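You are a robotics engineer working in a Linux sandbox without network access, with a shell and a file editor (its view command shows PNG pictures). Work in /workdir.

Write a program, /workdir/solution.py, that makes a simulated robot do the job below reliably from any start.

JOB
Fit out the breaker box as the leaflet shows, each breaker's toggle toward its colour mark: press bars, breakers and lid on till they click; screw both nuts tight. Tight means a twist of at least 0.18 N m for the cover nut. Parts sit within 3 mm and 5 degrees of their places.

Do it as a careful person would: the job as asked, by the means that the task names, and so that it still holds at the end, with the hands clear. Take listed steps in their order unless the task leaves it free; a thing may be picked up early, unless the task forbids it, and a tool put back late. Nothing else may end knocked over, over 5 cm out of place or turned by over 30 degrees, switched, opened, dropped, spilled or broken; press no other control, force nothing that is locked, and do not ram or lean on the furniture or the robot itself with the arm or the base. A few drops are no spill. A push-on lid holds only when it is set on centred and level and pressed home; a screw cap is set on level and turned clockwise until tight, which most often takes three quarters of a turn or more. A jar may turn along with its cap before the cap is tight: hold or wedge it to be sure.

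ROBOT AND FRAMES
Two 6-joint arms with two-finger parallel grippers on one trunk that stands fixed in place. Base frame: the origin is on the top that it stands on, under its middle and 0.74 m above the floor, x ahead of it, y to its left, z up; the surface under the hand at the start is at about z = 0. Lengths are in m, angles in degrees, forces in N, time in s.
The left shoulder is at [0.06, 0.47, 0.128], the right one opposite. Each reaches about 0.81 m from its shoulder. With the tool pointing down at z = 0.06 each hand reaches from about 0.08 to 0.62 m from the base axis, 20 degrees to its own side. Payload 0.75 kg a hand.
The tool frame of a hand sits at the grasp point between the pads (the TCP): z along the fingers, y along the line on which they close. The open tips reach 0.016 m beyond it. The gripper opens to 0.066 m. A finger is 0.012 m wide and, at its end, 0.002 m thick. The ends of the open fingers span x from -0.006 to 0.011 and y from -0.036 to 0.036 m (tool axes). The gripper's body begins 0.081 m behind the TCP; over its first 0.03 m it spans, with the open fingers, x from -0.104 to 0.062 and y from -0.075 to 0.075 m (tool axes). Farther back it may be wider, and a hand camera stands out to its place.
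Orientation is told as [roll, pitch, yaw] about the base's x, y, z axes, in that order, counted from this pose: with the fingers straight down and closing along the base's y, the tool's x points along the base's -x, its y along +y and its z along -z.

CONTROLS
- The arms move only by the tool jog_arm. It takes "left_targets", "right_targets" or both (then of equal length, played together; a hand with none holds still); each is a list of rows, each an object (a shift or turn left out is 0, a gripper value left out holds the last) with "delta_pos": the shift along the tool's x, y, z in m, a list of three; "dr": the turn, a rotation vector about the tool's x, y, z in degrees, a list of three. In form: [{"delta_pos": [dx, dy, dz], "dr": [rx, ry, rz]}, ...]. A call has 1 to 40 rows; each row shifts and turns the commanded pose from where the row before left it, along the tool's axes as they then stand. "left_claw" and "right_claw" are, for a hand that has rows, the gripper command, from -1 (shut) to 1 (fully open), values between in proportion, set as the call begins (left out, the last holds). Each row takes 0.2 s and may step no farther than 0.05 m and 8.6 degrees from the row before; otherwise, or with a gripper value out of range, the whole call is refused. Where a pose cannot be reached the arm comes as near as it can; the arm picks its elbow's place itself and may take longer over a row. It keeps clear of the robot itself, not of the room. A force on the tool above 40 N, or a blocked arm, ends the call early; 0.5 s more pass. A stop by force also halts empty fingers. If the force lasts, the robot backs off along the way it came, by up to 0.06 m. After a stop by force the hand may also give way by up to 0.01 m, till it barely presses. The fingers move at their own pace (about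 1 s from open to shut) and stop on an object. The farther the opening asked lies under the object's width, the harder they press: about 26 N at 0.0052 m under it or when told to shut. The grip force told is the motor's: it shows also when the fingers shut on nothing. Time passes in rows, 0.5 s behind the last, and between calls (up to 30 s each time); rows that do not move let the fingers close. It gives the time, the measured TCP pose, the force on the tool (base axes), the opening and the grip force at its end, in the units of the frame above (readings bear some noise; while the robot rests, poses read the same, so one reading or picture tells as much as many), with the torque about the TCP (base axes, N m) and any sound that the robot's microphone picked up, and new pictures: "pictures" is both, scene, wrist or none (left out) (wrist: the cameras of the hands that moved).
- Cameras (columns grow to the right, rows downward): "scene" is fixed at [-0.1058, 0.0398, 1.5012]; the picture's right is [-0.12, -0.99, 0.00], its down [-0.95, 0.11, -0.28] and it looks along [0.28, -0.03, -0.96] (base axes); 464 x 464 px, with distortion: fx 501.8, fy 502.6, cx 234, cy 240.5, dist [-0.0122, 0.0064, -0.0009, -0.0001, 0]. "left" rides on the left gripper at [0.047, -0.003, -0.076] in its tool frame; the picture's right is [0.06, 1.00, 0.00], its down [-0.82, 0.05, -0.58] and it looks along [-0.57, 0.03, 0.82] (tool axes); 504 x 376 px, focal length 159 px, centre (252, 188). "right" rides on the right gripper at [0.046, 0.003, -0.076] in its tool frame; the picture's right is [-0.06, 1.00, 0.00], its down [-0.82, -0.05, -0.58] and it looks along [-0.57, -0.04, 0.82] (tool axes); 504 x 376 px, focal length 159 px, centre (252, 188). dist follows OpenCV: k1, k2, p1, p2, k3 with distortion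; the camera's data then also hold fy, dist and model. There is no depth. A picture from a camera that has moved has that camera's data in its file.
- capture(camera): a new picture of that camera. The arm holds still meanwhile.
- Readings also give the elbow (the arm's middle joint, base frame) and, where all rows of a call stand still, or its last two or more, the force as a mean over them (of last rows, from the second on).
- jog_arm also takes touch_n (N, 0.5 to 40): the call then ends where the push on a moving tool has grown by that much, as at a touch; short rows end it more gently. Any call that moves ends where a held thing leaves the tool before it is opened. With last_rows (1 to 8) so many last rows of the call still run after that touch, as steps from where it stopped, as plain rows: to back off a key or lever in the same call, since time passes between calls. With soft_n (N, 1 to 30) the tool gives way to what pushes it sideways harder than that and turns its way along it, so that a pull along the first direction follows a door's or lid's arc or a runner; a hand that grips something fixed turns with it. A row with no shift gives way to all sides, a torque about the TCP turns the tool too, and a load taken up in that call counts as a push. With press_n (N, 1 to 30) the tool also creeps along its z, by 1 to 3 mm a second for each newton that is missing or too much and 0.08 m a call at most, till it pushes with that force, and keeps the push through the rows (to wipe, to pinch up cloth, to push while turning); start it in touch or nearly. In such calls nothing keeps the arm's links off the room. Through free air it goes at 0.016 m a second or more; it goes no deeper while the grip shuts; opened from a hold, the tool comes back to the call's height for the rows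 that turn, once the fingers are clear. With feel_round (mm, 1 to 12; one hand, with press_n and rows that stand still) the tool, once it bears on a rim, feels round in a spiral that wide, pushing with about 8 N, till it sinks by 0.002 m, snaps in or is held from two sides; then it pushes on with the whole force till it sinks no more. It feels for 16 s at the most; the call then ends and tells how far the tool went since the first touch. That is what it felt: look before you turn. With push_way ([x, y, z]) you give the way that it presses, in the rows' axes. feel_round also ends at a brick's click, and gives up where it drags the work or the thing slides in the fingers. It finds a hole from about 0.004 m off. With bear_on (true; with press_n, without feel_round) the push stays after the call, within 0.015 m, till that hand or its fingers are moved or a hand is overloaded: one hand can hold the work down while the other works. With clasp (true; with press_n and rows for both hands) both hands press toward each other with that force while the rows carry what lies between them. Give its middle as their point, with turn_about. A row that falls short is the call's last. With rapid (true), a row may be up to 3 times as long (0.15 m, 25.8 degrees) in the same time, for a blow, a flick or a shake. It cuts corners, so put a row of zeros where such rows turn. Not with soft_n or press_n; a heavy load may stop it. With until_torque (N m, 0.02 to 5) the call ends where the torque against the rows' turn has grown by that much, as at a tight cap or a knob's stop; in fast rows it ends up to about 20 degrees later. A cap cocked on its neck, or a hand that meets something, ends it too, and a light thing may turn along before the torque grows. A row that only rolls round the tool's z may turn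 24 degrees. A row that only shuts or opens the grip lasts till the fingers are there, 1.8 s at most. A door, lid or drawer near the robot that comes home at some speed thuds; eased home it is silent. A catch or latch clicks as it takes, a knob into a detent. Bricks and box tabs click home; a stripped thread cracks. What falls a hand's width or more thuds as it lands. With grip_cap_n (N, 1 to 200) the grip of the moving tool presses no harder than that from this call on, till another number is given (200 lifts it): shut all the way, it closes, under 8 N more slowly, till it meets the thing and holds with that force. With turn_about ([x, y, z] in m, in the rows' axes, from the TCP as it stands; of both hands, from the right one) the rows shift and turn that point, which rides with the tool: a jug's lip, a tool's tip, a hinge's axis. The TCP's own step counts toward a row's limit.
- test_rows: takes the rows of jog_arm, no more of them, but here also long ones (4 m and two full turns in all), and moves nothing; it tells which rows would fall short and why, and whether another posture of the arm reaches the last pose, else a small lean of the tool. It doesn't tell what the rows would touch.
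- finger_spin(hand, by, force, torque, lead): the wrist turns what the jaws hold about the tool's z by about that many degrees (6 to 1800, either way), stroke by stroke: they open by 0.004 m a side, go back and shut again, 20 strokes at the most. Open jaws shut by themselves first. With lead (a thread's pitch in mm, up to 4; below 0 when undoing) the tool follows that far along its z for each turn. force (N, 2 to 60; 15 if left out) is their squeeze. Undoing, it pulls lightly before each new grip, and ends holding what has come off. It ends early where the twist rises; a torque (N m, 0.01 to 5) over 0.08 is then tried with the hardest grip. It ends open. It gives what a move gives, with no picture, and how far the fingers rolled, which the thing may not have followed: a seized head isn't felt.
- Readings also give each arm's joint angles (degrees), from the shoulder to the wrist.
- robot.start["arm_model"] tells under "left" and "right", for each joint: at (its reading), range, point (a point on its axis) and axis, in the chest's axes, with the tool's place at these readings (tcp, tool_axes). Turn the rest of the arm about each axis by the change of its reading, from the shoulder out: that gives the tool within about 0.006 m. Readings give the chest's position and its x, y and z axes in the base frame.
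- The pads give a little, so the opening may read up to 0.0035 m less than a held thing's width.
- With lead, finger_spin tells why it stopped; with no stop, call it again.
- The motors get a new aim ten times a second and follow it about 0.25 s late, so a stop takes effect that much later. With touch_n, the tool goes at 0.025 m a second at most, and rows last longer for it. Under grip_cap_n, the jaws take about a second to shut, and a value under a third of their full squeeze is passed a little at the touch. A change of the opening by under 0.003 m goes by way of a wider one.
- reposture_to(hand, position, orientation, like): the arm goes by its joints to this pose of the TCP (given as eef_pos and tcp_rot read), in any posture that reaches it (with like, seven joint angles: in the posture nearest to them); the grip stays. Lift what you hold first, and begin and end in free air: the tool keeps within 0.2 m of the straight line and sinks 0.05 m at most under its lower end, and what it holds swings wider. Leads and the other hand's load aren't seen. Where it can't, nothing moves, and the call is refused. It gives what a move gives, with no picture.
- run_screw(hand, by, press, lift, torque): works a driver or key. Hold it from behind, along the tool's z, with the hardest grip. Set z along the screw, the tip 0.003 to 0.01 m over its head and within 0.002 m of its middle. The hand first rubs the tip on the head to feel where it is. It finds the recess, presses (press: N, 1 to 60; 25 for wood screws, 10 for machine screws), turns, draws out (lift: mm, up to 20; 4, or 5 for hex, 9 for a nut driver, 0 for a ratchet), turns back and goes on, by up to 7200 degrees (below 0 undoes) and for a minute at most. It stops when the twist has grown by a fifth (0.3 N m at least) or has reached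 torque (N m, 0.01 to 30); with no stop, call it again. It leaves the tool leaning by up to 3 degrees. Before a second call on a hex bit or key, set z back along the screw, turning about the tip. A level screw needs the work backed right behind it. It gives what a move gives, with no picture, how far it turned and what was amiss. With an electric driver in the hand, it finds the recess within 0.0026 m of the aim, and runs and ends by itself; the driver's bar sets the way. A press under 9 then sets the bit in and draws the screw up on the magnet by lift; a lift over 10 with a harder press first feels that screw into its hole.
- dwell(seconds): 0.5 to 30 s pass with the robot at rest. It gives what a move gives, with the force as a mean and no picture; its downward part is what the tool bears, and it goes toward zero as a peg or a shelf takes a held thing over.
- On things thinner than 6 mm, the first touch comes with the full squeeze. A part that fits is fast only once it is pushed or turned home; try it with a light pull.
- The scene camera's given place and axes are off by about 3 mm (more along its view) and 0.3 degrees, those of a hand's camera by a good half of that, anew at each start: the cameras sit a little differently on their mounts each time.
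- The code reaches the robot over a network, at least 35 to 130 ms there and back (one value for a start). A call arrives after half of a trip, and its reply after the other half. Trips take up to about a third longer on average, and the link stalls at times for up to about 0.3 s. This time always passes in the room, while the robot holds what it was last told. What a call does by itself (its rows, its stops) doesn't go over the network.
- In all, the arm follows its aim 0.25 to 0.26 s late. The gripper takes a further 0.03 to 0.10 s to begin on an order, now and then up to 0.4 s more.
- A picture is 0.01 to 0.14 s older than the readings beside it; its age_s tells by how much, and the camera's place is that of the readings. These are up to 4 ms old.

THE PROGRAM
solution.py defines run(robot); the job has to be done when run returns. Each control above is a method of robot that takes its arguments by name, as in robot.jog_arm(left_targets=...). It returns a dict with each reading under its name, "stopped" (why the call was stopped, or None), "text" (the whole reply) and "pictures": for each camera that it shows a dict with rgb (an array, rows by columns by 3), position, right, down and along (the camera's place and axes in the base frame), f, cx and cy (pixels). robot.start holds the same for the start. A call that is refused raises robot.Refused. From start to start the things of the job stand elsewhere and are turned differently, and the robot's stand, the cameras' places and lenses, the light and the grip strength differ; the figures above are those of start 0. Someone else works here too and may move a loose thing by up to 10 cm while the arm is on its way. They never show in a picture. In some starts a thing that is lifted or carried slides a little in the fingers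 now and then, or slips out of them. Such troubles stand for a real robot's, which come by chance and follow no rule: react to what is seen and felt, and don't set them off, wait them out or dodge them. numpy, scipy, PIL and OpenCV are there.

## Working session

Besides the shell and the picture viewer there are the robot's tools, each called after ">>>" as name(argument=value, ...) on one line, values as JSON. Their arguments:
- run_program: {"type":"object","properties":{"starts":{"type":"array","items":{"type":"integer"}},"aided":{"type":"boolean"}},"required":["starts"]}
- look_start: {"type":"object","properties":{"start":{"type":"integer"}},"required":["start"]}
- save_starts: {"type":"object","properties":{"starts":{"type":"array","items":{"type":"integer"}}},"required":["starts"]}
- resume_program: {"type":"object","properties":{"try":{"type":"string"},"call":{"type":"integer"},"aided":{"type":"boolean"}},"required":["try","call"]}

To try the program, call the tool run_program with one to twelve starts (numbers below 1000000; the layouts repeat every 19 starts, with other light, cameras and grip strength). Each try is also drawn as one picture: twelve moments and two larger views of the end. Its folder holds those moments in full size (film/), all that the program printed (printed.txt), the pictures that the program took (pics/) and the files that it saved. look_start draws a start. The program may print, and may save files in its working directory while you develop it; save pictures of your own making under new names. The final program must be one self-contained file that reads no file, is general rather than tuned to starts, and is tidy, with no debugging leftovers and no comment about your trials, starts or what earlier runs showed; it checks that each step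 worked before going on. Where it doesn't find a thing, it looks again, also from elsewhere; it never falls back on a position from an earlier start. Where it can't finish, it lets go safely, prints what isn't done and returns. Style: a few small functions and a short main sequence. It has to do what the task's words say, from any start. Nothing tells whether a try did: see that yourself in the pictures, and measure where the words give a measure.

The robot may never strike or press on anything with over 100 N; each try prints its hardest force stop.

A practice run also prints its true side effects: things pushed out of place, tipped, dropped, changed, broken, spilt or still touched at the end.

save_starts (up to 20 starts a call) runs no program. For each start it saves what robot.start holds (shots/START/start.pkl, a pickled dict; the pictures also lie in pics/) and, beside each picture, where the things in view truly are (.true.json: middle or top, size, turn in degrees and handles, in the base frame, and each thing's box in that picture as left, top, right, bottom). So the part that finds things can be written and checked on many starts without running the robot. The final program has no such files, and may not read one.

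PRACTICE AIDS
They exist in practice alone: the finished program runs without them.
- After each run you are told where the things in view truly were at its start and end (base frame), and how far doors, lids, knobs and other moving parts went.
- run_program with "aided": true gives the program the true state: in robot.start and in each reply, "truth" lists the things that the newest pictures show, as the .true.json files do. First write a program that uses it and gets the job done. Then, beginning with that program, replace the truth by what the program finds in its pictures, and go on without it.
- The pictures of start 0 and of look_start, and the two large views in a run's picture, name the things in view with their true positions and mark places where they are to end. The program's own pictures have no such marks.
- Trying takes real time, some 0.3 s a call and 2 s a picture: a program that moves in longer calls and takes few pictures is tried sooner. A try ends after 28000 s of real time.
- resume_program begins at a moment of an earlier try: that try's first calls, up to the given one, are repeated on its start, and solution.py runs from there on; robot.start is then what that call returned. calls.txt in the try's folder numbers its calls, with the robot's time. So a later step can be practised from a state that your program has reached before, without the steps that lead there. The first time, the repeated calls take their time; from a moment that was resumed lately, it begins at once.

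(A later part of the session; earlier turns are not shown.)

```bash
cd /workdir && cat src/g_bench.py; cat hooks.py; cat lg.py
```

```text
# ---------------------------------------------------------------- what is known of the table, and looking about

HEADROOM = Shape(block(900, 900, (0, 82), WOOD))  # as high as any loose part, wherever it may have been put
SUPPORTS = (TABLE_TOP, BOARD, HOLDER)
COARSE_TO_FINE = ((28, 3.0), (12, 2.0), (5, 1.0), (2, 1.0))
FINE = COARSE_TO_FINE[2:]


def parking_pose(arm):
    return shift(0.29, 0.44 * arm.side, 0.17) @ DOWN


def best_fit(view, shape, guesses, prior, others=()):
    return max((Fit(view, [(shape, HERE)], T, prior, others) for T in guesses), key=lambda fit: fit.score)


def resting(shape, T):
    """T shifted so that the body lies on the origin."""
    corners = place(T, shape.edges.reshape(-1, 3))
    x, y, _ = (corners.min(0) + corners.max(0)) / 2
    return shift(-x, -y, -min(corners[:, 2].min(), 0)) @ T


def period(kind, rest):
    """The yaw after which a part that lies as rest says looks the same again."""
    return kind.turns[1] if rest is HERE and len(kind.turns) > 1 else 360


def either_way(kind, T):
    """The poses that are easily mistaken for each other."""
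    if kind is NUT or (kind in BARS and abs(T[2, 2]) < 0.5):
        return [T, T @ shift(z=kind.shape.high[2]) @ turn(x=180)]
    if kind in BARS:
        return [T @ shift(y=k * SCREW_PITCH * MM) for k in (0, -1, 1)]
    return [T, T @ turn(z=180)] if len(kind.turns) == 1 else [T]


def identify(views, masks, kind, guess, others):
    """Check a guess in the pictures that show it best; gives a merit and the pose."""
    points = place(guess, kind.points[::3])[None]
    ranks = np.argsort([-clearness(view, points, mask).mean() for view, mask in zip(views, masks)])
    views, prior = [views[k] for k in ranks[:4]], spread((4, 4, 3), 5)
    fits = [best_fit(view, kind.shape, either_way(kind, guess), prior, others) for view in views[:2]]
    best = max(fits, key=lambda fit: fit.score)
    if best.score < 0.15:
        return 0.0, guess
    if apart(guess, best.pose)[0] > 5 * MM or apart(guess, best.pose)[1] > 5:
        fits = [max(fit, best_fit(view, kind.shape, [best.pose], prior, others), key=lambda fit: fit.score) for view, fit in zip(views, fits)]
        best = max(fits, key=lambda fit: fit.score)
    fits += [best_fit(view, kind.shape, [best.pose], spread(2, 2), others) for view in views[2:]]
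    scores = np.array([fit.score for fit in fits])
    hues = {alike: np.average([hue_error(view, alike.shape, fit.pose, others) for view, fit in zip(views, fits)], weights=scores)
            for alike in next((group for group in LOOK_ALIKES if kind in group), [kind])}
    return (np.sort(scores)[1:].mean() - hues[kind]) * (hues[kind] == min(hues.values())), best.pose


class Bench:
    def __init__(self, robot):
        self.robot, self.sounds, self.things, self.fixed = robot, [], [], []
        self.arms = [Arm(robot, name, self.sounds) for name in ("left", "right")]
        self.box, self.busy, self.surveys, self.miscount = None, None, 0, 0
        self.spilt = False  # whether a part may have fallen into the box or onto it
        self.phantoms = []  # things that were seen from afar but could not be taken
        self.setbacks = []  # tool poses at which the present step has gone wrong

    def bodies(self, without=None):
        for arm in self.arms:
            if arm.load:
                arm.load.pose = arm.tool() @ arm.hold
        return self.fixed + [(thing.kind.shape, thing.pose) for thing in self.things if thing is not without]

    def obstacles(self, without=None):
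        return self.bodies(without) + [(TABLE_TOP, HERE)]

    def loose(self, kind):
        return [thing for thing in self.things if thing.kind is kind and not thing.step]

    def missing(self, kind):
        return sum(step.kind is kind for step in STEPS) - sum(thing.kind is kind for thing in self.things)

    def at_box(self, T, margin):
        return bool((np.abs((inv(self.box) @ T)[:2, 3]) < BOX.high[:2] + margin).all())

    def propped(self, kind, T):
        """T, raised as far as a part there would be sunk in what it lies on."""
        return raised(T, -clearance(place(T, kind.points), [body for body in self.obstacles() if body[0] in SUPPORTS], 0.0))

    def reluctance(self, T):
        """The cost of trying again in the way that has just failed."""
        return sum(5 * np.exp(-(apart(T, P)[1] / 25) ** 2) for P in self.setbacks if np.linalg.norm((T - P)[:2, 3]) < 0.025)

    def clicks(self, since):
        """The sounds of latches since then: a snap as one takes, a pop as one lets go."""
        return re.findall("snap|pop", " ".join(self.sounds[since:]))

    def open_latches(self):
        """How many of the parts that have been put in are not held by their latches."""
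        fitted = sum(bool(thing.step and thing.kind.button) for thing in self.things)
        return fitted - self.clicks(0).count("snap") + self.clicks(0).count("pop") - self.miscount

    # -- getting about

    def with_elbow_room(self, arm, T):
        """T, shifted away from the shoulder as far as it takes to keep the elbow off the wall."""
        for _ in range(25):
            if clearance(elbow_points(arm, T), self.fixed) > 5 * MM:
                break
            T = shift(*4 * MM * unit((T[:3, 3] - HAND * T[:3, 2] - arm.shoulder) * [1, 1, 0])) @ T
        return T

    def route(self, arm, T):
        """Up, across at the least height that leaves room, and down to T."""
        points = hand_points(arm.gap, FULL_GAP)
        if arm.load:
            points = np.r_[points, place(arm.hold, arm.load.kind.points)]
        here, obstacles, most = arm.tool(), self.bodies(arm.load) + [(HEADROOM, HERE)], -np.inf
        for height in np.arange(0.12, 0.27, 0.012):
            way = [self.with_elbow_room(arm, P) for P in arm.crossing(*(raised(P, max(0.0, height - P[2, 3])) for P in (here, T)))]
            room = min(clearance(place(arm.within_reach(P), points), obstacles) for P in way)
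            if room > most + MM:
                most, across = room, way
            if most > 0.018:
                break
        poses = line(here, across[0], 0.025, 7) + across + line(across[-1], T, 0.025, 7)
        return [arm.within_reach(P) for P in poses[:-1]] + [T]

    def go(self, arm, T, gap=None):
        """Take one arm to T, once the other one is out of the way."""
        if self.busy is not arm:
            self.park()
        self.busy = arm
        arm.follow(self.route(arm, T), gap=gap)

    def park(self):
        if self.busy:
            self.go(self.busy, parking_pose(self.busy))
        self.busy = None

    # -- finding the box and the parts

    def find_box(self):
        for reach in (0.0, 0.05):
            for arm in self.arms:
                arm.move(shift(reach, 0, 0.03) @ parking_pose(arm), gap=FULL_GAP)
            view = View(self.robot.capture(camera="scene")["pictures"]["scene"])
            guesses = [T @ turn(z=yaw) for T in likely_poses([view], [view.hidden], BOX, shift(z=BOARD_TOP), 360, 3) for yaw in (0, 180)]
            box = best_fit(view, BOX, guesses, spread((6, 6, 0.1), (0.01, 0.01, 2)))
            if box.score > 0.25:
                break
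        else:
            raise Mishap("the box is not to be seen")
        self.box, floor = box.pose, raised(box.pose, -BOARD_TOP)
        guesses = [floor @ shift(0.263, y) for y in np.arange(-0.14, 0.15, 0.02)]
        leaflet = best_fit(view, LEAFLET, guesses, spread((8, 12, 0.1), (0.01, 0.01, 2)))
        self.fixed = [(BOX, self.box), (BOARD, self.box), (BRACKETS, self.box), (HOLDER, self.box @ shift(0.195)),
                      (LEAFLET, leaflet.pose), (WALLS, shift(*floor[:2, 3])), (STAND, HERE),
                      *((ARM_BASE, shift(*arm.shoulder[:2])) for arm in self.arms)]

    def sight_box(self, arm, view):
        """Correct the arm's errors by where its picture shows the box and what is fitted in it."""
        marks = [(BOX, self.box)] + [(thing.kind.shape, thing.pose) for thing in self.things if thing.step]
        others = [body for body in self.bodies() if not any(body[1] is T and body[0] is shape for shape, T in marks)]
        origin = shift(*arm.tool()[:3, 3])
        rates, marks = arm.sight_rates(origin), [(shape, inv(origin) @ T) for shape, T in marks]
        best, enough = None, 0.3
        for slid in (0.4, 8.0):  # that the box has slid far is believed only if it fits clearly better
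            doubt = arm.doubt + np.diag(slid * SLIDING) ** 2
            prior = rates @ doubt @ rates.T
            vague = np.trace(prior[:3, :3]) > (5 * MM) ** 2 or np.trace(prior[3:, 3:]) > np.radians(1.2) ** 2
            fit = Fit(view, marks, origin, prior, others, COARSE_TO_FINE if vague else FINE)
            best = (fit, doubt) if fit.score > enough else best
            enough = max(0.4, fit.score + 0.04)
        if best:
            fit, arm.doubt = best
            arm.learn(rates, step_between(origin, fit.pose), fit.cov)
            arm.aim(view)
        return bool(best)

    def calibrate(self, arm):
        """Look at the box from several sides, and so learn the arm's errors."""
        seen = 0
        for yaw, pitch, roll in ((0, 0, 10), (90, 20, 0), (-80, -25, 0), (0, 25, 20), (45, 0, 0), (-40, 10, 10), (0, 0, 0)):
            T = turn(z=-yaw * arm.side) @ turn(x=-roll * arm.side) @ turn(y=-pitch) @ DOWN @ shift(-0.025, 0, -0.11)
            self.go(arm, arm.within_reach(raised(self.box, 0.01) @ T))
            seen += self.sight_box(arm, arm.look())
            if seen == 4:
                return
        raise Mishap(f"the {arm.name} hand's camera does not find the box")

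    def survey(self, near):
        """Pictures of the whole table, or of the part near a point; each survey looks from other places."""
        views, (farther, inward) = [], np.array([(0, 0), (0.04, 0.055), (0.08, 0.025)][self.surveys % 3])
        self.surveys += 1
        for arm in sorted(self.arms, key=lambda arm: arm is not self.busy):
            for row, y in enumerate(self.box[1, 3] + arm.side * (np.arange(0.015, 0.57, 0.11) - inward)):
                for x in (0.24 + farther, 0.47 - farther / 2)[::(-1) ** row]:
                    if near is None or (np.hypot(x - near[0], y - near[1]) < 0.24 and arm.side * (near[1] - self.box[1, 3]) > -0.1):
                        self.go(arm, arm.within_reach(shift(x, y, 0.15) @ turn(z=-90 * arm.side) @ DOWN), FULL_GAP)
                        views.append(arm.look())
        return views

    def strike_off(self, thing):
        self.things.remove(thing)
        self.phantoms.append(thing)

    def suspicion(self, kind, T):
        """What speaks against a part at T: the wall of the box would run through it, or it was sought there in vain."""
        points = place(inv(self.box) @ T, kind.points)
        beyond = (np.abs(points[points[:, 2] < 9 * MM, :2]) - BOX.high[:2]).max(1)
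        in_vain = sum(thing.kind is kind and apart(thing.pose, T)[0] < 0.012 for thing in self.phantoms)
        return 0.25 * ((beyond < -4 * MM).any() and (beyond > 4 * MM).any()) + 0.1 * in_vain

    def accept(self, views, kind, guesses):
        """Add the best of the guesses that the pictures bear out, as many as are missing."""
        others, masks = self.bodies(), self.masks(views)
        found = [identify(views, masks, kind, T, others) for T in guesses]
        for merit, T in sorted(((merit - self.suspicion(kind, T), T) for merit, T in found), key=lambda find: -find[0]):
            taken = any(thing.overlaps(kind, T) for thing in self.things if not (thing.step and thing.kind is COVER))
            if merit > (0.12 if kind in BARS else 0.27) and self.missing(kind) and not taken:
                self.things.append(Thing(kind, self.propped(kind, T)))

    def masks(self, views):
        beneath = SUPPORTS + (BOX, COVER.shape) * self.spilt
        return [silhouettes(view, [body for body in self.bodies() if body[0] not in beneath]) for view in views]

    def search(self, views):
        """Add what is missing and can be made out; gives the most likely places of what still is not."""
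        covered = any(thing.step and thing.kind is COVER for thing in self.things)
        hunches, levels = [], [0.7 * BOARD_TOP] + [0.08 if covered else 0.02] * self.spilt
        for kind, rest in [(kind, HERE) for kind in KINDS] + [(kind, kind.fallen) for kind in KINDS]:
            if self.missing(kind) and rest is not None:
                guesses = [T for level in levels for T in likely_poses(
                    views, self.masks(views), kind.shape, raised(resting(kind.shape, rest), level), period(kind, rest), self.missing(kind) + 7)]
                self.accept(views, kind, guesses)
                hunches += [(kind, T) for T in guesses[:self.missing(kind) + 1]]
        return [T for kind, T in hunches if self.missing(kind)]

    def close_ups(self, T):
        """Pictures of a place from two sides, as far as there is room for that."""
        ways = [(arm, arm.within_reach(shift(*T[:2, 3], 0.135) @ turn(z=yaw) @ DOWN @ shift(0.04)))
                for arm in self.arms for yaw in range(0, 360, 45)]
        costs = [stance_cost(arm, P, hand_points(FULL_GAP), self.obstacles(), 0.0) + (arm is not self.busy) for arm, P in ways]
        for k in np.argsort(costs)[:2]:
            if costs[k] < 4:
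                self.go(*ways[k], FULL_GAP)
                yield ways[k][0].look()

    def take_stock(self, near=None):
        """Find the loose parts anew, at first only those near a point; look on while any is missing."""
        views = []
        for _ in range(2 if near is None else 3):
            views += self.survey(near)
            for thing in list(self.things):
                if not thing.step and (near is None or np.linalg.norm(thing.pose[:2, 3] - near[:2]) < 0.1):
                    self.things.remove(thing)
                    self.accept(views, thing.kind, [thing.pose])
            for hunch in self.search(views)[:5]:
                views += self.close_ups(hunch)
            self.search(views)
            if not any(map(self.missing, KINDS)):
                return
            near = None
        self.phantoms.clear()
        self.search(views)

    def free_spots(self, thing, rest):
        """Poses, at a few roomy places on the board, in which the thing can be set down lying as rest says."""
        kind, others = thing.kind, [body for body in self.bodies(thing) if body[0] is not BOARD]
        grid = [self.box @ shift(x, y) for x in np.arange(-0.08, 0.19, 0.02) for y in np.arange(-0.4, 0.41, 0.02)]
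        room = [clearance(place(T, np.outer([0.005, 0.02, 0.06], UP)), others, 0.06) - 0.04 * apart(T, self.box)[0] for T in grid]
        places = []
        for (count, aside), k in itertools.product(((2, 0.08), (9, np.inf)), np.argsort(room)[::-1]):  # two between the arms
            if len(places) < count and abs(grid[k][1, 3]) < aside and all(apart(grid[k], T)[0] > 0.09 for T in places):
                places.append(grid[k])
        for T, yaw in itertools.product(places, range(0, period(kind, rest), 30)):
            spot = T @ turn(z=yaw) @ resting(kind.shape, rest)
            on_board = place(inv(self.box) @ spot, kind.points)[:, :2]
            if (on_board > BOARD.low[:2]).all() and (on_board < BOARD.high[:2]).all() \
                    and clearance(place(spot, kind.points), others) > 0.012:
                yield spot
# ---- dev hooks
import pickle,time,traceback,os,sys
np.set_printoptions(suppress=True,linewidth=250,precision=2)
_L=open('log.txt','a',buffering=1);_S=dict(n=0,clock=0.,depth=0,truth=[],looks=[],bench=None,pic=0,t0=time.process_time())
def log(*a):
    _L.write('[%d %.0f] '%(_S['n'],_S['clock'])+' '*_S['depth']+' '.join(map(str,a))+'\n')
_print=print
def print(*a): log('PRINT',*a);_print('[%d]'%_S['n'],*a)
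_NAMES={'earth terminal bar':BARS[0],'neutral terminal bar':BARS[1],'main breaker block':MAIN,'twenty amp breaker':BREAKERS[BLUE],'ten amp breaker':BREAKERS[RED],'sixteen amp breaker':BREAKERS[YELLOW],'busbar comb':COMB,'breaker box cover':COVER,'cover nut':NUT,'window lid':LID}
def _f(s): return '%s %s'%((s[:3]*1e3).round(1),np.degrees(s[3:]).round(1))
def _p(T): return '%s yaw %.1f tilt %.1f'%((T[:3,3]*1e3).round(1),heading(T),np.degrees(np.arccos(np.clip(abs(T[2,2]),0,1))))
def _tr(th):
    c=place(th.pose,[0,0,th.kind.shape.high[2]/2]);L=[t for t in _S['truth'] if _NAMES.get(t['name']) is th.kind]
    if not L: return ''
    t=min(L,key=lambda t:np.linalg.norm(c-t['centre']));return '| true-est %s yaw %.0f tilt %.0f'%(((t['centre']-c)*1e3).round(1),(t['yaw']+90+180)%360-180,t['tilt'])
def _snap(b):
    sh={id(v):k for k,v in globals().items() if isinstance(v,Shape)}
    return dict(spilt=b.spilt,sounds=list(b.sounds),miscount=b.miscount,box=b.box,surveys=b.surveys,busy=b.busy and b.busy.name,fixed=[(sh[id(s)],T) for s,T in b.fixed],
      things=[{**t.__dict__,'kind':KINDS.index(t.kind),'step':t.step and STEPS.index(t.step)} for t in b.things],
      arms=[{**{k:v for k,v in a.__dict__.items() if k not in('robot','sounds','reply')},'load':a.load and b.things.index(a.load)} for a in b.arms],n=_S['n'],clock=_S['clock'])
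def _restore(b,d):
    b.spilt=d.get("spilt",False)
    b.sounds[:]=d.get('sounds',['snap']*sum(t['step'] is not None and KINDS[t['kind']].button is not None for t in d['things']));b.miscount=d.get('miscount',0);b.box,b.surveys=d['box'],d['surveys'];b.fixed=[(globals()[k],T) for k,T in d['fixed']];b.things=[]
    for t in d['things']:
        th=Thing(KINDS[t['kind']],t['pose']);th.__dict__.update({**t,'kind':th.kind,'step':None if t['step'] is None else STEPS[t['step']]});b.things.append(th)
    for a,s in zip(b.arms,d['arms']): a.__dict__.update({**s,'load':None if s['load'] is None else b.things[s['load']]})
    b.busy=next((a for a in b.arms if a.name==d['busy']),None)
class _Proxy:
    def __init__(s,r): s.r=r;s.start=r.start;s.Refused=r.Refused
    def __getattr__(s,name):
        def call(**k):
            if _S['clock']>_S.get('cap',2000): raise RuntimeError('dev cap')
            if _S['clock']-_S.get('tstep',0)>700: _S['tstep']=_S['clock'];raise TimeoutError('dev step cap')
            _S['n']+=1;r=getattr(s.r,name)(**k);_S['clock']=r.get('clock',_S['clock'])
            if r.get('truth'): _S['truth']=r['truth']
            if name=='capture': _S['pic']+=1
            else:
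                h='left' if 'left_targets' in k or k.get('hand')=='left' else 'right'
                log('.',name[:3],h[0],len(k.get(h+'_targets',[])),{a:b for a,b in k.items() if 'targets' not in a} or '',(np.array(r[h+'_eef_pos'])*1e3).round(1),'F',np.array(r[h+'_ft_force']).round(0),'Tz',r[h+'_torque'][2],'gap %.1f'%(r[h+'_finger_gap']*1e3),*(['HEARD',r['heard']] if r.get('heard') else []),*(['STOPPED',r['stopped']] if r.get('stopped') else []))
            return r
        return call
def _wrap(owner,name,pre=None,post=None):
    f=owner[name] if isinstance(owner,dict) else getattr(owner,name)
    def g(*a,**k):
        if pre is not False: log('>',name,pre(*a,**k) if pre else '')
        _S['depth']+=1;t=time.process_time()
        try: r=f(*a,**k)
        except Mishap as e: log('!!',name,e);raise
        finally: _S['depth']-=1
        if post: log('<',name,post(r,*a,**k),'cpu %.1f'%(time.process_time()-t))
        return r
    if isinstance(owner,dict): owner[name]=g
    else: setattr(owner,name,g)
_fi=Fit.__init__
def _fit(s,*a,**k): _fi(s,*a,**k);_S['fit']=s
Fit.__init__=_fit
_bi=Bench.__init__
def _binit(s,*a): _bi(s,*a);_S['bench']=s
Bench.__init__=_binit
_look=Arm.look
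def _lk(s):
    v=_look(s);_S['looks'].append(dict(_snap(_S['bench']),pic=_S['pic'],arm=s.name,pose=v.pose,truth=_S['truth']));log('look pic',_S['pic'],s.name,_p(s.tool()));return v
Arm.look=_lk
_G=globals();_M=[]
_jog=Arm.jog
def _jg(s,commands,touching=False,**k):
    m=dict(n=_S['n']+1,arm=s.name,q0=s.q,play0=s.play,strain0=s.strain,cmd=np.array([joints_for(s.shoulder,c) for c in commands[-3:]]),rows=len(commands),touch=touching,load=s.load and s.load.kind.name,goal=_S.pop('goal',None),by=sys._getframe(2).f_code.co_name)
    try: return _jog(s,commands,touching,**k)
    finally: m['q1']=s.q;m['stop']=s.reply['stopped'];_M.append(m)
Arm.jog=_jg
_ca=Arm.commands_along
def _cal(s,poses,pushes): _S['goal']=s.joints(poses[-1]);return _ca(s,poses,pushes)
Arm.commands_along=_cal
def _stock(r,b,*a): return 'missing %s\n'%[k.name for k in KINDS if b.missing(k)]+'\n'.join('      STOCK %s %s %s'%(t.kind.name,_p(t.pose),_tr(t)) for t in b.things if not t.step)
_idf=identify
def identify(v,m,kind,g,o):
    r=_idf(v,m,kind,g,o)
    if r[0]>.1: log('ident',kind.name,'%.2f'%r[0],_p(r[1]))
    return r
_wrap(Bench,'find_box',None,lambda r,b:_p(b.box))
_wrap(Bench,'calibrate',None,lambda r,b,a:'')
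_sb=Bench.sight_box
def _sight(b,arm,view):
    T=arm.tool();r=_sb(b,arm,view);log('sight',r,'%.2f n%d'%(_S['fit'].score,_S['fit'].count),_f(step_between(T,arm.tool())));return r
Bench.sight_box=_sight
_wrap(Bench,'take_stock',lambda b,near=None:near,_stock)
_wrap(Bench,'search',False,lambda r,b,v:[k.name for k in KINDS if b.missing(k)])
_wrap(Arm,'settle',False,lambda r,a,T,*x,**k:'%s %s'%(r,_f(step_between(T,a.tool()))))
_wrap(_G,'plan',False,lambda m,*a:'%s %s cost %.1f lean %.0f w %.0f final %s from %s to %s'%(m.thing.kind.name,m.arm.name,m.cost,np.degrees(np.arccos(-m.grip.tool[2,2])),m.grip.width*1e3,m.final,_p(m.start),_p(m.end)))
_rf=refit
def refit(b,v,th,prior):
    T=th.pose;r=_rf(b,v,th,prior);log('refit',th.kind.name,'%.2f (%.2f)'%(r,_S['fit'].score),_f(step_between(T,th.pose)),_tr(th));return r
_wrap(_G,'check_hold',False,lambda r,b,a,v,m:'m%.2f slid %.1f far %.2f %s'%(m,r*1e3,_S['fit'].score,(b.bodies(),_tr(a.load))[1]))
_wrap(_G,'pick_up',None,lambda r,*a:r)
_wrap(_G,'sink',False,lambda r,b,a,aim,*x:'h %.1f off %s'%(r*1e3,_f(step_between(aim,a.tool()@a.hold))))
_wrap(_G,'insert',None,lambda r,*a:r)
_wrap(_G,'look_at_seat',None,lambda T,b,a,th,*x,**k:'%.2f %s %s'%(_S['fit'].score,_f(step_between(th.pose,T)),_tr(th)))
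_wrap(_G,'twist',False,lambda r,*a:r)
for _k in('set_down','let_go','take_aim','get_clear','screw_down'): _wrap(_G,_k)
_wrap(_G,'press',lambda b,t,p:'%s y%.0f push %d'%(t.kind.name,t.step.seat[1,3]*1e3,p))
_ins=insert
def insert(b,arm,step,goal):
    k=STEPS.index(step)
    if k in _S.get('drops',()):
        _S['drops'].remove(k);P=b.route(arm,arm.carrying(raised(shift(y=step.lane)@goal,step.kind.shape.high[2]+.012)));u=_S['rng'].random();n=int(u*len(P))
        if n: arm.follow(P[:n])
        log('DROP',step.kind.name,'at %.2f'%u,_p(arm.tool()@arm.hold));load,arm.load=arm.load,None
        arm.follow(P[n:n+2],gap=arm.width+.005,touching=True);arm.grip(0);arm.load=load
        raise Mishap('test drop')
    return _ins(b,arm,step,goal)
_ds=do_step
def do_step(b,step):
    k=STEPS.index(step);_S['tstep']=_S['clock'];log('==== STEP',k,step.kind.name,'open',b.open_latches(),'cpu %.0f'%(time.process_time()-_S['t0']));pickle.dump(_snap(b),open('ck%d.pkl'%k,'wb'))
    try: _ds(b,step)
    except (Mishap,TimeoutError) as e:
        if 'drops' not in _S: raise
        print('SKIP',k,e)
        with contextlib.suppress(Mishap): get_clear(b)
_run=run
def run(robot):
    try:
        if os.path.exists('/workdir/resume.txt'):
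            f,*rest=open('/workdir/resume.txt').read().split();d=pickle.load(open(f,'rb'));k=int(f.split('ck')[-1][:-4]);_S['n']=d['n']
            Bench.find_box=lambda b:_restore(b,d);Bench.calibrate=lambda b,a:None;ts=Bench.take_stock
            def once(b,*a): Bench.take_stock=ts
            Bench.take_stock=once;ds=_G['do_step'];last=int(rest[0]) if rest else 99
            _G['do_step']=lambda b,s:ds(b,s) if k<=STEPS.index(s)<=last else None
        if os.path.exists('/workdir/drops.txt'):
            seed,*odds=map(float,open('/workdir/drops.txt').read().split());_S['cap']=3500
            _S['rng']=np.random.default_rng(int(seed+np.sum(robot.start['pictures']['scene']['position'])*1e4)%100000);_S['drops']=[k for k,p in enumerate(odds) if _S['rng'].random()<p];log('DROPS',_S['drops'])
        _run(_Proxy(robot));log('==== END cpu %.0f'%(time.process_time()-_S['t0']))
    except Exception:
        log('CRASH',traceback.format_exc());_print(traceback.format_exc()[-600:])
    finally: pickle.dump(_S['looks'],open('looks.pkl','wb'));pickle.dump(_M,open('moves.pkl','wb'))
import sys,re
run,a,b=sys.argv[1],int(sys.argv[2]),int(sys.argv[3]);keep=sys.argv[4] if len(sys.argv)>4 else '';drop=sys.argv[5] if len(sys.argv)>5 else '$^'
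n=0
for l in open(f'runs/{run}/log.txt'):
    m=re.match(r'\[(\d+) ',l)
    if m: n=int(m.group(1))
    if a<=n<=b and re.search(keep,l) and not re.search(drop,l):
        l=re.sub(r' cpu 0\.\d','',l.rstrip());l=re.sub(r"'grip_cap_n'",'cap',l);l=re.sub(r"'(left|right)_claw': (-?\d\.\d\d?)\d*",r'claw \2',l);l=re.sub(r' +',' ',l).replace('[ ','[').replace(' ]',']').replace('. jog ','').replace('. ',' ').replace('.]',']')
        print(l[:200])
```

```bash
cd /workdir && python3 lg.py 028_start80 385 530 'sink|check_hold|sight|plan|refit|!!|PRINT|STEP|look_at' ; echo ------; python3 lg.py 028_start80 815 970 'sink|check_hold|sight|plan|refit|!!|PRINT|STEP|look_at'
```

```text
[391 632] < sink h 0.0 off [-0.2 -0.3 0] [0.1 0.1 -0.1]
[393 636] ==== STEP 10 comb open 0 cpu 111
[393 636] < plan comb left cost 2.9 lean 5 w 6 final True from [455.1 64.7 11.4] yaw 0.2 tilt 1.5 to [300 64.5 50] yaw -179.9 tilt 0.0
[396 645] refit comb 0.60 (0.60) [0.3 -0.1 0.9] [1.4 0.3 -0] | true-est [4.6 10.4 -0.8] yaw 0 tilt 0
[399 648] refit comb 0.59 (0.59) [-0.1 -0.1 -0.5] [0 -0 -0] | true-est [4.7 10.5 -0.3] yaw 0 tilt 0
[404 654] < check_hold m-0.05 slid 3.2 far 0.51 | true-est [5.1 12.5 2.1] yaw 0 tilt 1
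[406 662] sight True 0.61 n1627 [0.2 -0.7 -0.5] [-0 -0 -0]
[406 662] < check_hold m0.04 slid 0.0 far 0.48 | true-est [5.1 6.1 1.1] yaw -179 tilt 3
[410 666] sight True 0.55 n1601 [0.1 0.1 0.3] [-0 -0 -0]
[410 666] < check_hold m0.12 slid 0.0 far 0.38 | true-est [4.6 5.8 1.9] yaw -180 tilt 2
[415 673] < sink h 8.2 off [1 -2.3 8.2] [-0.6 -0.4 0.2]
[418 675] sight True 0.50 n1792 [-0.3 -0.1 0.4] [-0 0 0]
[418 675] < check_hold m0.07 slid 0.0 far 0.30 | true-est [4.9 5.9 1.3] yaw -179 tilt 0
[423 682] < sink h 8.6 off [0.3 0.3 8.6] [-0.2 -0.4 -0.1]
[432 691] < sink h 8.7 off [1.4 -1.7 8.7] [-0.5 -0.4 0.1]
[441 701] < sink h 8.4 off [0.7 0.9 8.4] [-0.1 -0.3 -0]
[444 703] sight True 0.51 n1638 [-0.1 0.1 0.2] [-0 0 -0]
[444 703] < check_hold m0.07 slid 0.0 far 0.24 | true-est [4.4 5.7 1.4] yaw -180 tilt 1
[447 708] < sink h 8.4 off [1.1 -1.3 8.4] [-0.5 -0.3 -0.1]
[456 718] < sink h 8.5 off [0.9 -1.3 8.5] [-0.3 -0.2 -0.1]
[466 729] < sink h 8.5 off [1.1 -1.7 8.5] [-0.7 -0.5 0]
[469 731] sight True 0.53 n1609 [-0 0.2 0.3] [0 -0 -0]
[469 731] < check_hold m0.07 slid 0.0 far 0.23 | true-est [5.1 5.7 1.8] yaw -179 tilt 0
[476 740] < sink h 8.5 off [-0.2 0.3 8.5] [-0.4 -0.3 0.1]
[483 748] < sink h 8.6 off [-0.2 -1.7 8.6] [-0.4 -0.1 0.1]
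[493 760] < sink h 8.3 off [0.8 -1.8 8.3] [-0.8 -0.4 -0]
[496 762] sight True 0.49 n1787 [-0.2 -0.2 -0.1] [-0 0 0]
[496 762] < check_hold m0.07 slid 0.0 far 0.32 | true-est [5.1 6.3 1.6] yaw -180 tilt 1
[504 772] < sink h 8.0 off [0.7 -1.7 8] [-1 -0.6 -0.1]
[512 781] < sink h 7.8 off [1.3 -2.3 7.8] [-0.7 -0.4 0.1]
[521 791] < sink h 7.7 off [-0.1 1.3 7.7] [0 -0.1 -0.1]
[524 793] sight True 0.53 n1641 [0 -0.1 -0] [-0 0 0]
[524 793] < check_hold m0.07 slid 0.0 far 0.23 | true-est [4.7 6.3 2.3] yaw -180 tilt 0
[528 800] < sink h 1.1 off [0.9 -1 1.1] [-0.6 -0.1 -0.2]
------
[823 1316] > look_at_seat
[824 1316] sight True 0.65 n1734 [1.4 0.9 0.5] [0.1 -0.1 -0.2]
[824 1316] < look_at_seat 0.60 [-0.2 -0.3 -5.2] [0.7 -0.3 -0.1] | true-est [1.7 10.6 -6.2] yaw 106 tilt 0
[824 1316] ==== STEP 14 lid open 0 cpu 156
[824 1316] < plan lid left cost 0.3 lean 0 w 12 final True from [282.3 292.9 10.1] yaw -89.7 tilt 0.7 to [260 64.4 87.9] yaw -179.9 tilt 0.0
[827 1327] refit lid 0.36 (0.36) [-1.4 -1.5 -1.9] [-0.2 -0.8 0.2] | true-est [4.2 11.6 1.5] yaw -90 tilt 0
[832 1332] refit lid 0.42 (0.42) [-0.5 0.2 0.7] [0.1 0.4 -0] | true-est [4.6 11.4 0.8] yaw -90 tilt 0
[837 1338] < check_hold m-0.05 slid 1.0 far 0.43 | true-est [6.1 11.8 0.3] yaw -89 tilt 1
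[839 1342] sight True 0.69 n1566 [1.1 1.5 0.3] [0.1 -0.1 0]
[839 1342] < check_hold m0.04 slid 0.0 far 0.69 | true-est [2.7 9.3 -1.2] yaw -180 tilt 0
[844 1347] sight True 0.67 n1604 [0.2 0.3 -0.1] [0 0 -0]
[844 1347] < check_hold m0.12 slid 0.0 far 0.54 | true-est [2.9 9 -0.7] yaw -180 tilt 0
[848 1354] < sink h 4.1 off [0.5 -1.5 4.1] [-0.3 -0.1 0]
[851 1356] sight True 0.64 n1659 [-0.1 0 0.5] [-0 -0 0]
[851 1356] < check_hold m0.07 slid 1.6 far 0.47 | true-est [2.8 7.2 -1.2] yaw -180 tilt 3
[854 1361] < sink h 5.1 off [0.3 -0.4 5.1] [-0.7 -0.2 0]
[861 1369] < sink h 4.8 off [-0.5 -1.4 4.8] [-0.3 0.1 0]
[870 1378] < sink h 4.9 off [0.5 -0.9 4.9] [-0.5 -0.5 0.1]
[873 1380] sight True 0.65 n1681 [0 0.2 0.1] [0 0 -0]
[873 1380] < check_hold m0.07 slid 0.0 far 0.50 | true-est [3.4 7.4 -1.1] yaw -180 tilt 3
[881 1391] < sink h 4.8 off [0.2 -1.1 4.8] [-0.8 -0.4 -0.1]
[890 1400] < sink h 5.0 off [0.4 -0.9 5] [-0.3 -0.2 -0.1]
[900 1412] < sink h 4.6 off [0.2 -2.2 4.6] [-1 -0.5 -0]
[903 1414] sight True 0.62 n1870 [0 0 0.2] [-0 -0 -0]
[903 1414] < check_hold m0.07 slid 0.0 far 0.49 | true-est [2.9 7.4 -1.9] yaw -180 tilt 3
[910 1423] < sink h 4.9 off [0.4 -1 4.9] [-0.6 -0.4 -0.1]
[919 1432] < sink h 4.7 off [-0.8 -1.5 4.7] [-0.5 0.1 0.1]
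[928 1442] < sink h 4.9 off [1.2 -0.6 4.9] [-0.5 -0.3 0]
[931 1444] sight True 0.63 n1754 [0.3 0.4 0.1] [0 -0 0]
[931 1444] < check_hold m0.07 slid 0.0 far 0.51 | true-est [2.6 6.8 -1.4] yaw -180 tilt 3
[938 1452] < sink h 4.8 off [-1.4 -1.7 4.8] [-0.4 -0.1 -0.1]
[947 1462] < sink h 4.8 off [1.2 -1.4 4.8] [-0.5 -0.4 -0.2]
[955 1471] < sink h 4.6 off [-0.5 -0.6 4.6] [-0.5 -0.3 0]
[958 1473] sight True 0.67 n1745 [0.2 -0.1 0.2] [-0 -0 -0]
[958 1473] < check_hold m0.07 slid 1.1 far 0.54 | true-est [2.4 8.3 -0.8] yaw -180 tilt 3
[965 1482] < sink h 0.0 off [-0.5 0.3 0.6] [-0.1 0.1 -0.2]
```

```bash
cd /workdir && python3 lg.py 028_start80 393 420 ; cat dev.py
```

```text
[393 636] r 5 [268.3 -4.2 116.5] F [-0 -1 -6] Tz 0.0 gap 50.1
[393 636] < insert None cpu 1.6
[393 636] ==== STEP 10 comb open 0 cpu 111
[393 636] < plan comb left cost 2.9 lean 5 w 6 final True from [455.1 64.7 11.4] yaw 0.2 tilt 1.5 to [300 64.5 50] yaw -179.9 tilt 0.0
[393 636] > pick_up
[394 640] r 19 [291.3 -432.2 166.4] F [7 0 2] Tz 0.06 gap 50.1
[395 645] l 19 {claw -0.45} [459.4 79.6 94.9] F [3 -2 4] Tz -0.01 gap 17.9
[396 645] look pic 91 left [454.4 73 93.6] yaw -90.3 tilt 6.3
[396 645] refit comb 0.60 (0.60) [0.3 -0.1 0.9] [1.4 0.3 -0] | true-est [4.6 10.4 -0.8] yaw 0 tilt 0
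[397 646] l 1 [458.6 79.3 91.5] F [-10 11 -2] Tz 0.01 gap 17.9
[398 648] l 3 [460.1 75.5 63.9] F [2 -2 3] Tz -0.01 gap 17.9
[398 648] < settle True [-0.2 -1.1 -0.7] [0.1 -0 -0.1]
[399 648] look pic 92 left [455.1 68.9 62.6] yaw -90.0 tilt 4.9
[399 648] refit comb 0.59 (0.59) [-0.1 -0.1 -0.5] [0 -0 -0] | true-est [4.7 10.5 -0.3] yaw 0 tilt 0
[400 650] l 4 [459 76.8 43.4] F [2 -2 3] Tz 0.01 gap 17.9
[401 650] l 1 [458 76.5 38.4] F [-8 6 1] Tz -0.03 gap 17.9
[402 652] l 3 {claw -1.0} [459.5 77.1 38.2] F [-2 2 4] Tz 0.0 gap 5.0
[403 654] l 8 [459.1 79.1 79.9] F [-1 0 -6] Tz 0.0 gap 5.0
[404 654] look pic 93 left [454.1 72.5 78.7] yaw -89.8 tilt 4.2
[404 654] < check_hold m-0.05 slid 3.2 far 0.51 | true-est [5.1 12.5 2.1] yaw 0 tilt 1
[404 654] < pick_up True
[404 654] > insert
[405 662] l 31 [307.3 60.9 120.5] F [0 -2 4] Tz 0.05 gap 5.0
[405 662] > take_aim
[406 662] look pic 94 left [302.6 53.6 119.7] yaw 90.9 tilt 7.6
[406 662] sight True 0.61 n1627 [0.2 -0.7 -0.5] [-0 -0 -0]
[406 662] < check_hold m0.04 slid 0.0 far 0.48 | true-est [5.1 6.1 1.1] yaw -179 tilt 3
[407 664] l 1 [303.7 64.9 105.1] F [6 -10 0] Tz 0.05 gap 5.0
[408 665] l 1 [304.8 65.4 112.1] F [2 -5 -3] Tz 0.01 gap 5.0
[408 665] < settle True [0.3 0.9 0.1] [-0.2 0 -0.1]
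[409 666] l 3 [303.7 66.2 98.4] F [2 -2 3] Tz -0.01 gap 5.0
[409 666] > take_aim
[410 666] look pic 95 left [299.2 58.2 97.2] yaw 90.4 tilt 7.2
[410 666] sight True 0.55 n1601 [0.1 0.1 0.3] [-0 -0 -0]
[410 666] < check_hold m0.12 slid 0.0 far 0.38 | true-est [4.6 5.8 1.9] yaw -180 tilt 2
[411 668] l 2 [303.9 65.2 90.9] F [-0 3 1] Tz 0.02 gap 5.0
[412 669] l 1 [303.9 65.3 90.3] F [-6 13 1] Tz -0.05 gap 5.0
[413 670] l 1 [304.7 64.6 90.4] F [-2 7 4] Tz -0.04 gap 5.0
[413 670] < settle True [0.3 0.2 -1.9] [0.1 -0.2 -0.1]
[414 672] l 6 [305.5 62 87.1] F [2 -3 16] Tz -0.02 gap 5.0
[415 673] l 3 [305.2 62.4 87.1] F [0 1 11] Tz 0.01 gap 5.0
[415 673] < sink h 8.2 off [1 -2.3 8.2] [-0.6 -0.4 0.2]
[416 674] l 1 [305.3 62.4 87.1] F [-1 1 9] Tz -0.02 gap 5.0
[417 675] l 2 [304.8 63.1 93.6] F [-1 3 -5] Tz 0.02 gap 5.0
[417 675] > take_aim
[418 675] look pic 96 left [300.4 55.3 92.6] yaw 90.7 tilt 7.5
[418 675] sight True 0.50 n1792 [-0.3 -0.1 0.4] [-0 0 0]
[418 675] < check_hold m0.07 slid 0.0 far 0.30 | true-est [4.9 5.9 1.3] yaw -179 tilt 0
[419 677] l 1 [305.6 63 92.2] F [6 -10 -0] Tz 0.03 gap 5.0
[420 678] l 1 [304.2 65.4 91.3] F [2 -3 2] Tz 0.01 gap 5.0
import pickle,json,time,glob,sys,os
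exec(open('/workdir/core.py').read())
from PIL import Image
np.set_printoptions(suppress=True,linewidth=200,precision=2)
NAMES={'earth terminal bar':BARS[0],'neutral terminal bar':BARS[1],'main breaker block':MAIN,'twenty amp breaker':BREAKERS[BLUE],'ten amp breaker':BREAKERS[RED],'sixteen amp breaker':BREAKERS[YELLOW],'busbar comb':COMB,'breaker box cover':COVER,'cover nut':NUT,'window lid':LID}
def fmt(s): return '%s %s'%((s[:3]*1e3).round(1),np.degrees(s[3:]).round(1))
def tpose(t):
    k=NAMES[t['name']];R=turn(z=t['yaw']+90)
    if t['tilt']>60: R=R@k.fallen@(turn(z=180) if k is MAIN else HERE)
    return shift(*t['centre'])@R@shift(z=-t['size'][2]/2)
def asview(d):
    v=View.__new__(View);v.__dict__.update(d);v.rgb=v.rgb.astype(np.float32);v.hidden=v.hidden.astype(np.float32);return v
def pack(v):
    d=dict(v.__dict__);d['rgb']=d['rgb'].astype(np.uint8);d['hidden']=d['hidden'].astype(np.uint8);return d
_s=open('/workdir/dv.py').read();exec(_s[_s.index('def overlay'):_s.index('def relocate')])
class Fake:
    def __init__(s,n): s.start=pickle.load(open(f'/workdir/shots/{n}/start.pkl','rb'))
def fixed_for(b,box,leaf=0.):
    b.box=box;floor=raised(box,-BOARD_TOP)
    b.fixed=[(BOX,box),(BOARD,box),(HOLDER,box@shift(.195)),(LEAFLET,floor@shift(.263,leaf)),(BRACKETS,box),(WALLS,shift(*floor[:2,3])),(STAND,HERE),*((ARM_BASE,shift(*a.shoulder[:2])) for a in b.arms)]
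def truth_of(n):
    T=[t for c in('scene','left','right') for t in json.load(open(f'/workdir/shots/{n}/pics/000_{c}.true.json'))['things']]
    for f in glob.glob(f'/workdir/runs/015_start{n}/survey.pkl'): T+=pickle.load(open(f,'rb'))['truth']
    out=[]
    for t in T:
        if not any(o['name']==t['name'] and np.linalg.norm(np.subtract(o['centre'],t['centre']))<.01 for o in out): out.append(t)
    return out
_h=open('/workdir/hooks.py').read();exec(_h[_h.index('def _restore'):_h.index('class _Proxy')])
def look_of(run,pic):
    """bench, arm, view as they were at that picture of a run folder"""
    run=run if '/' in run else 'runs/'+run
    d=next(l for l in pickle.load(open(run+'/looks.pkl','rb')) if l['pic']==pic)
    f=[f for f in sorted(glob.glob(run+'/pics/*.png'),key=lambda f:int(os.path.basename(f).split('_')[0])) if not os.path.basename(f).startswith('000')][pic-1]
    b=Bench(Fake(0));_restore(b,d);a=next(a for a in b.arms if a.name==d['arm']);assert a.name in f,f
    j=json.load(open(f[:-4]+'.json'));j['rgb']=np.array(Image.open(f).convert('RGB'));b.truth=d['truth'];b.file=f
    return b,a,a.aim(View(j))
def state_of(run,k):
    b=Bench(Fake(0));_restore(b,pickle.load(open(f'runs/{run}/ck{k}.pkl','rb')));return b
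```

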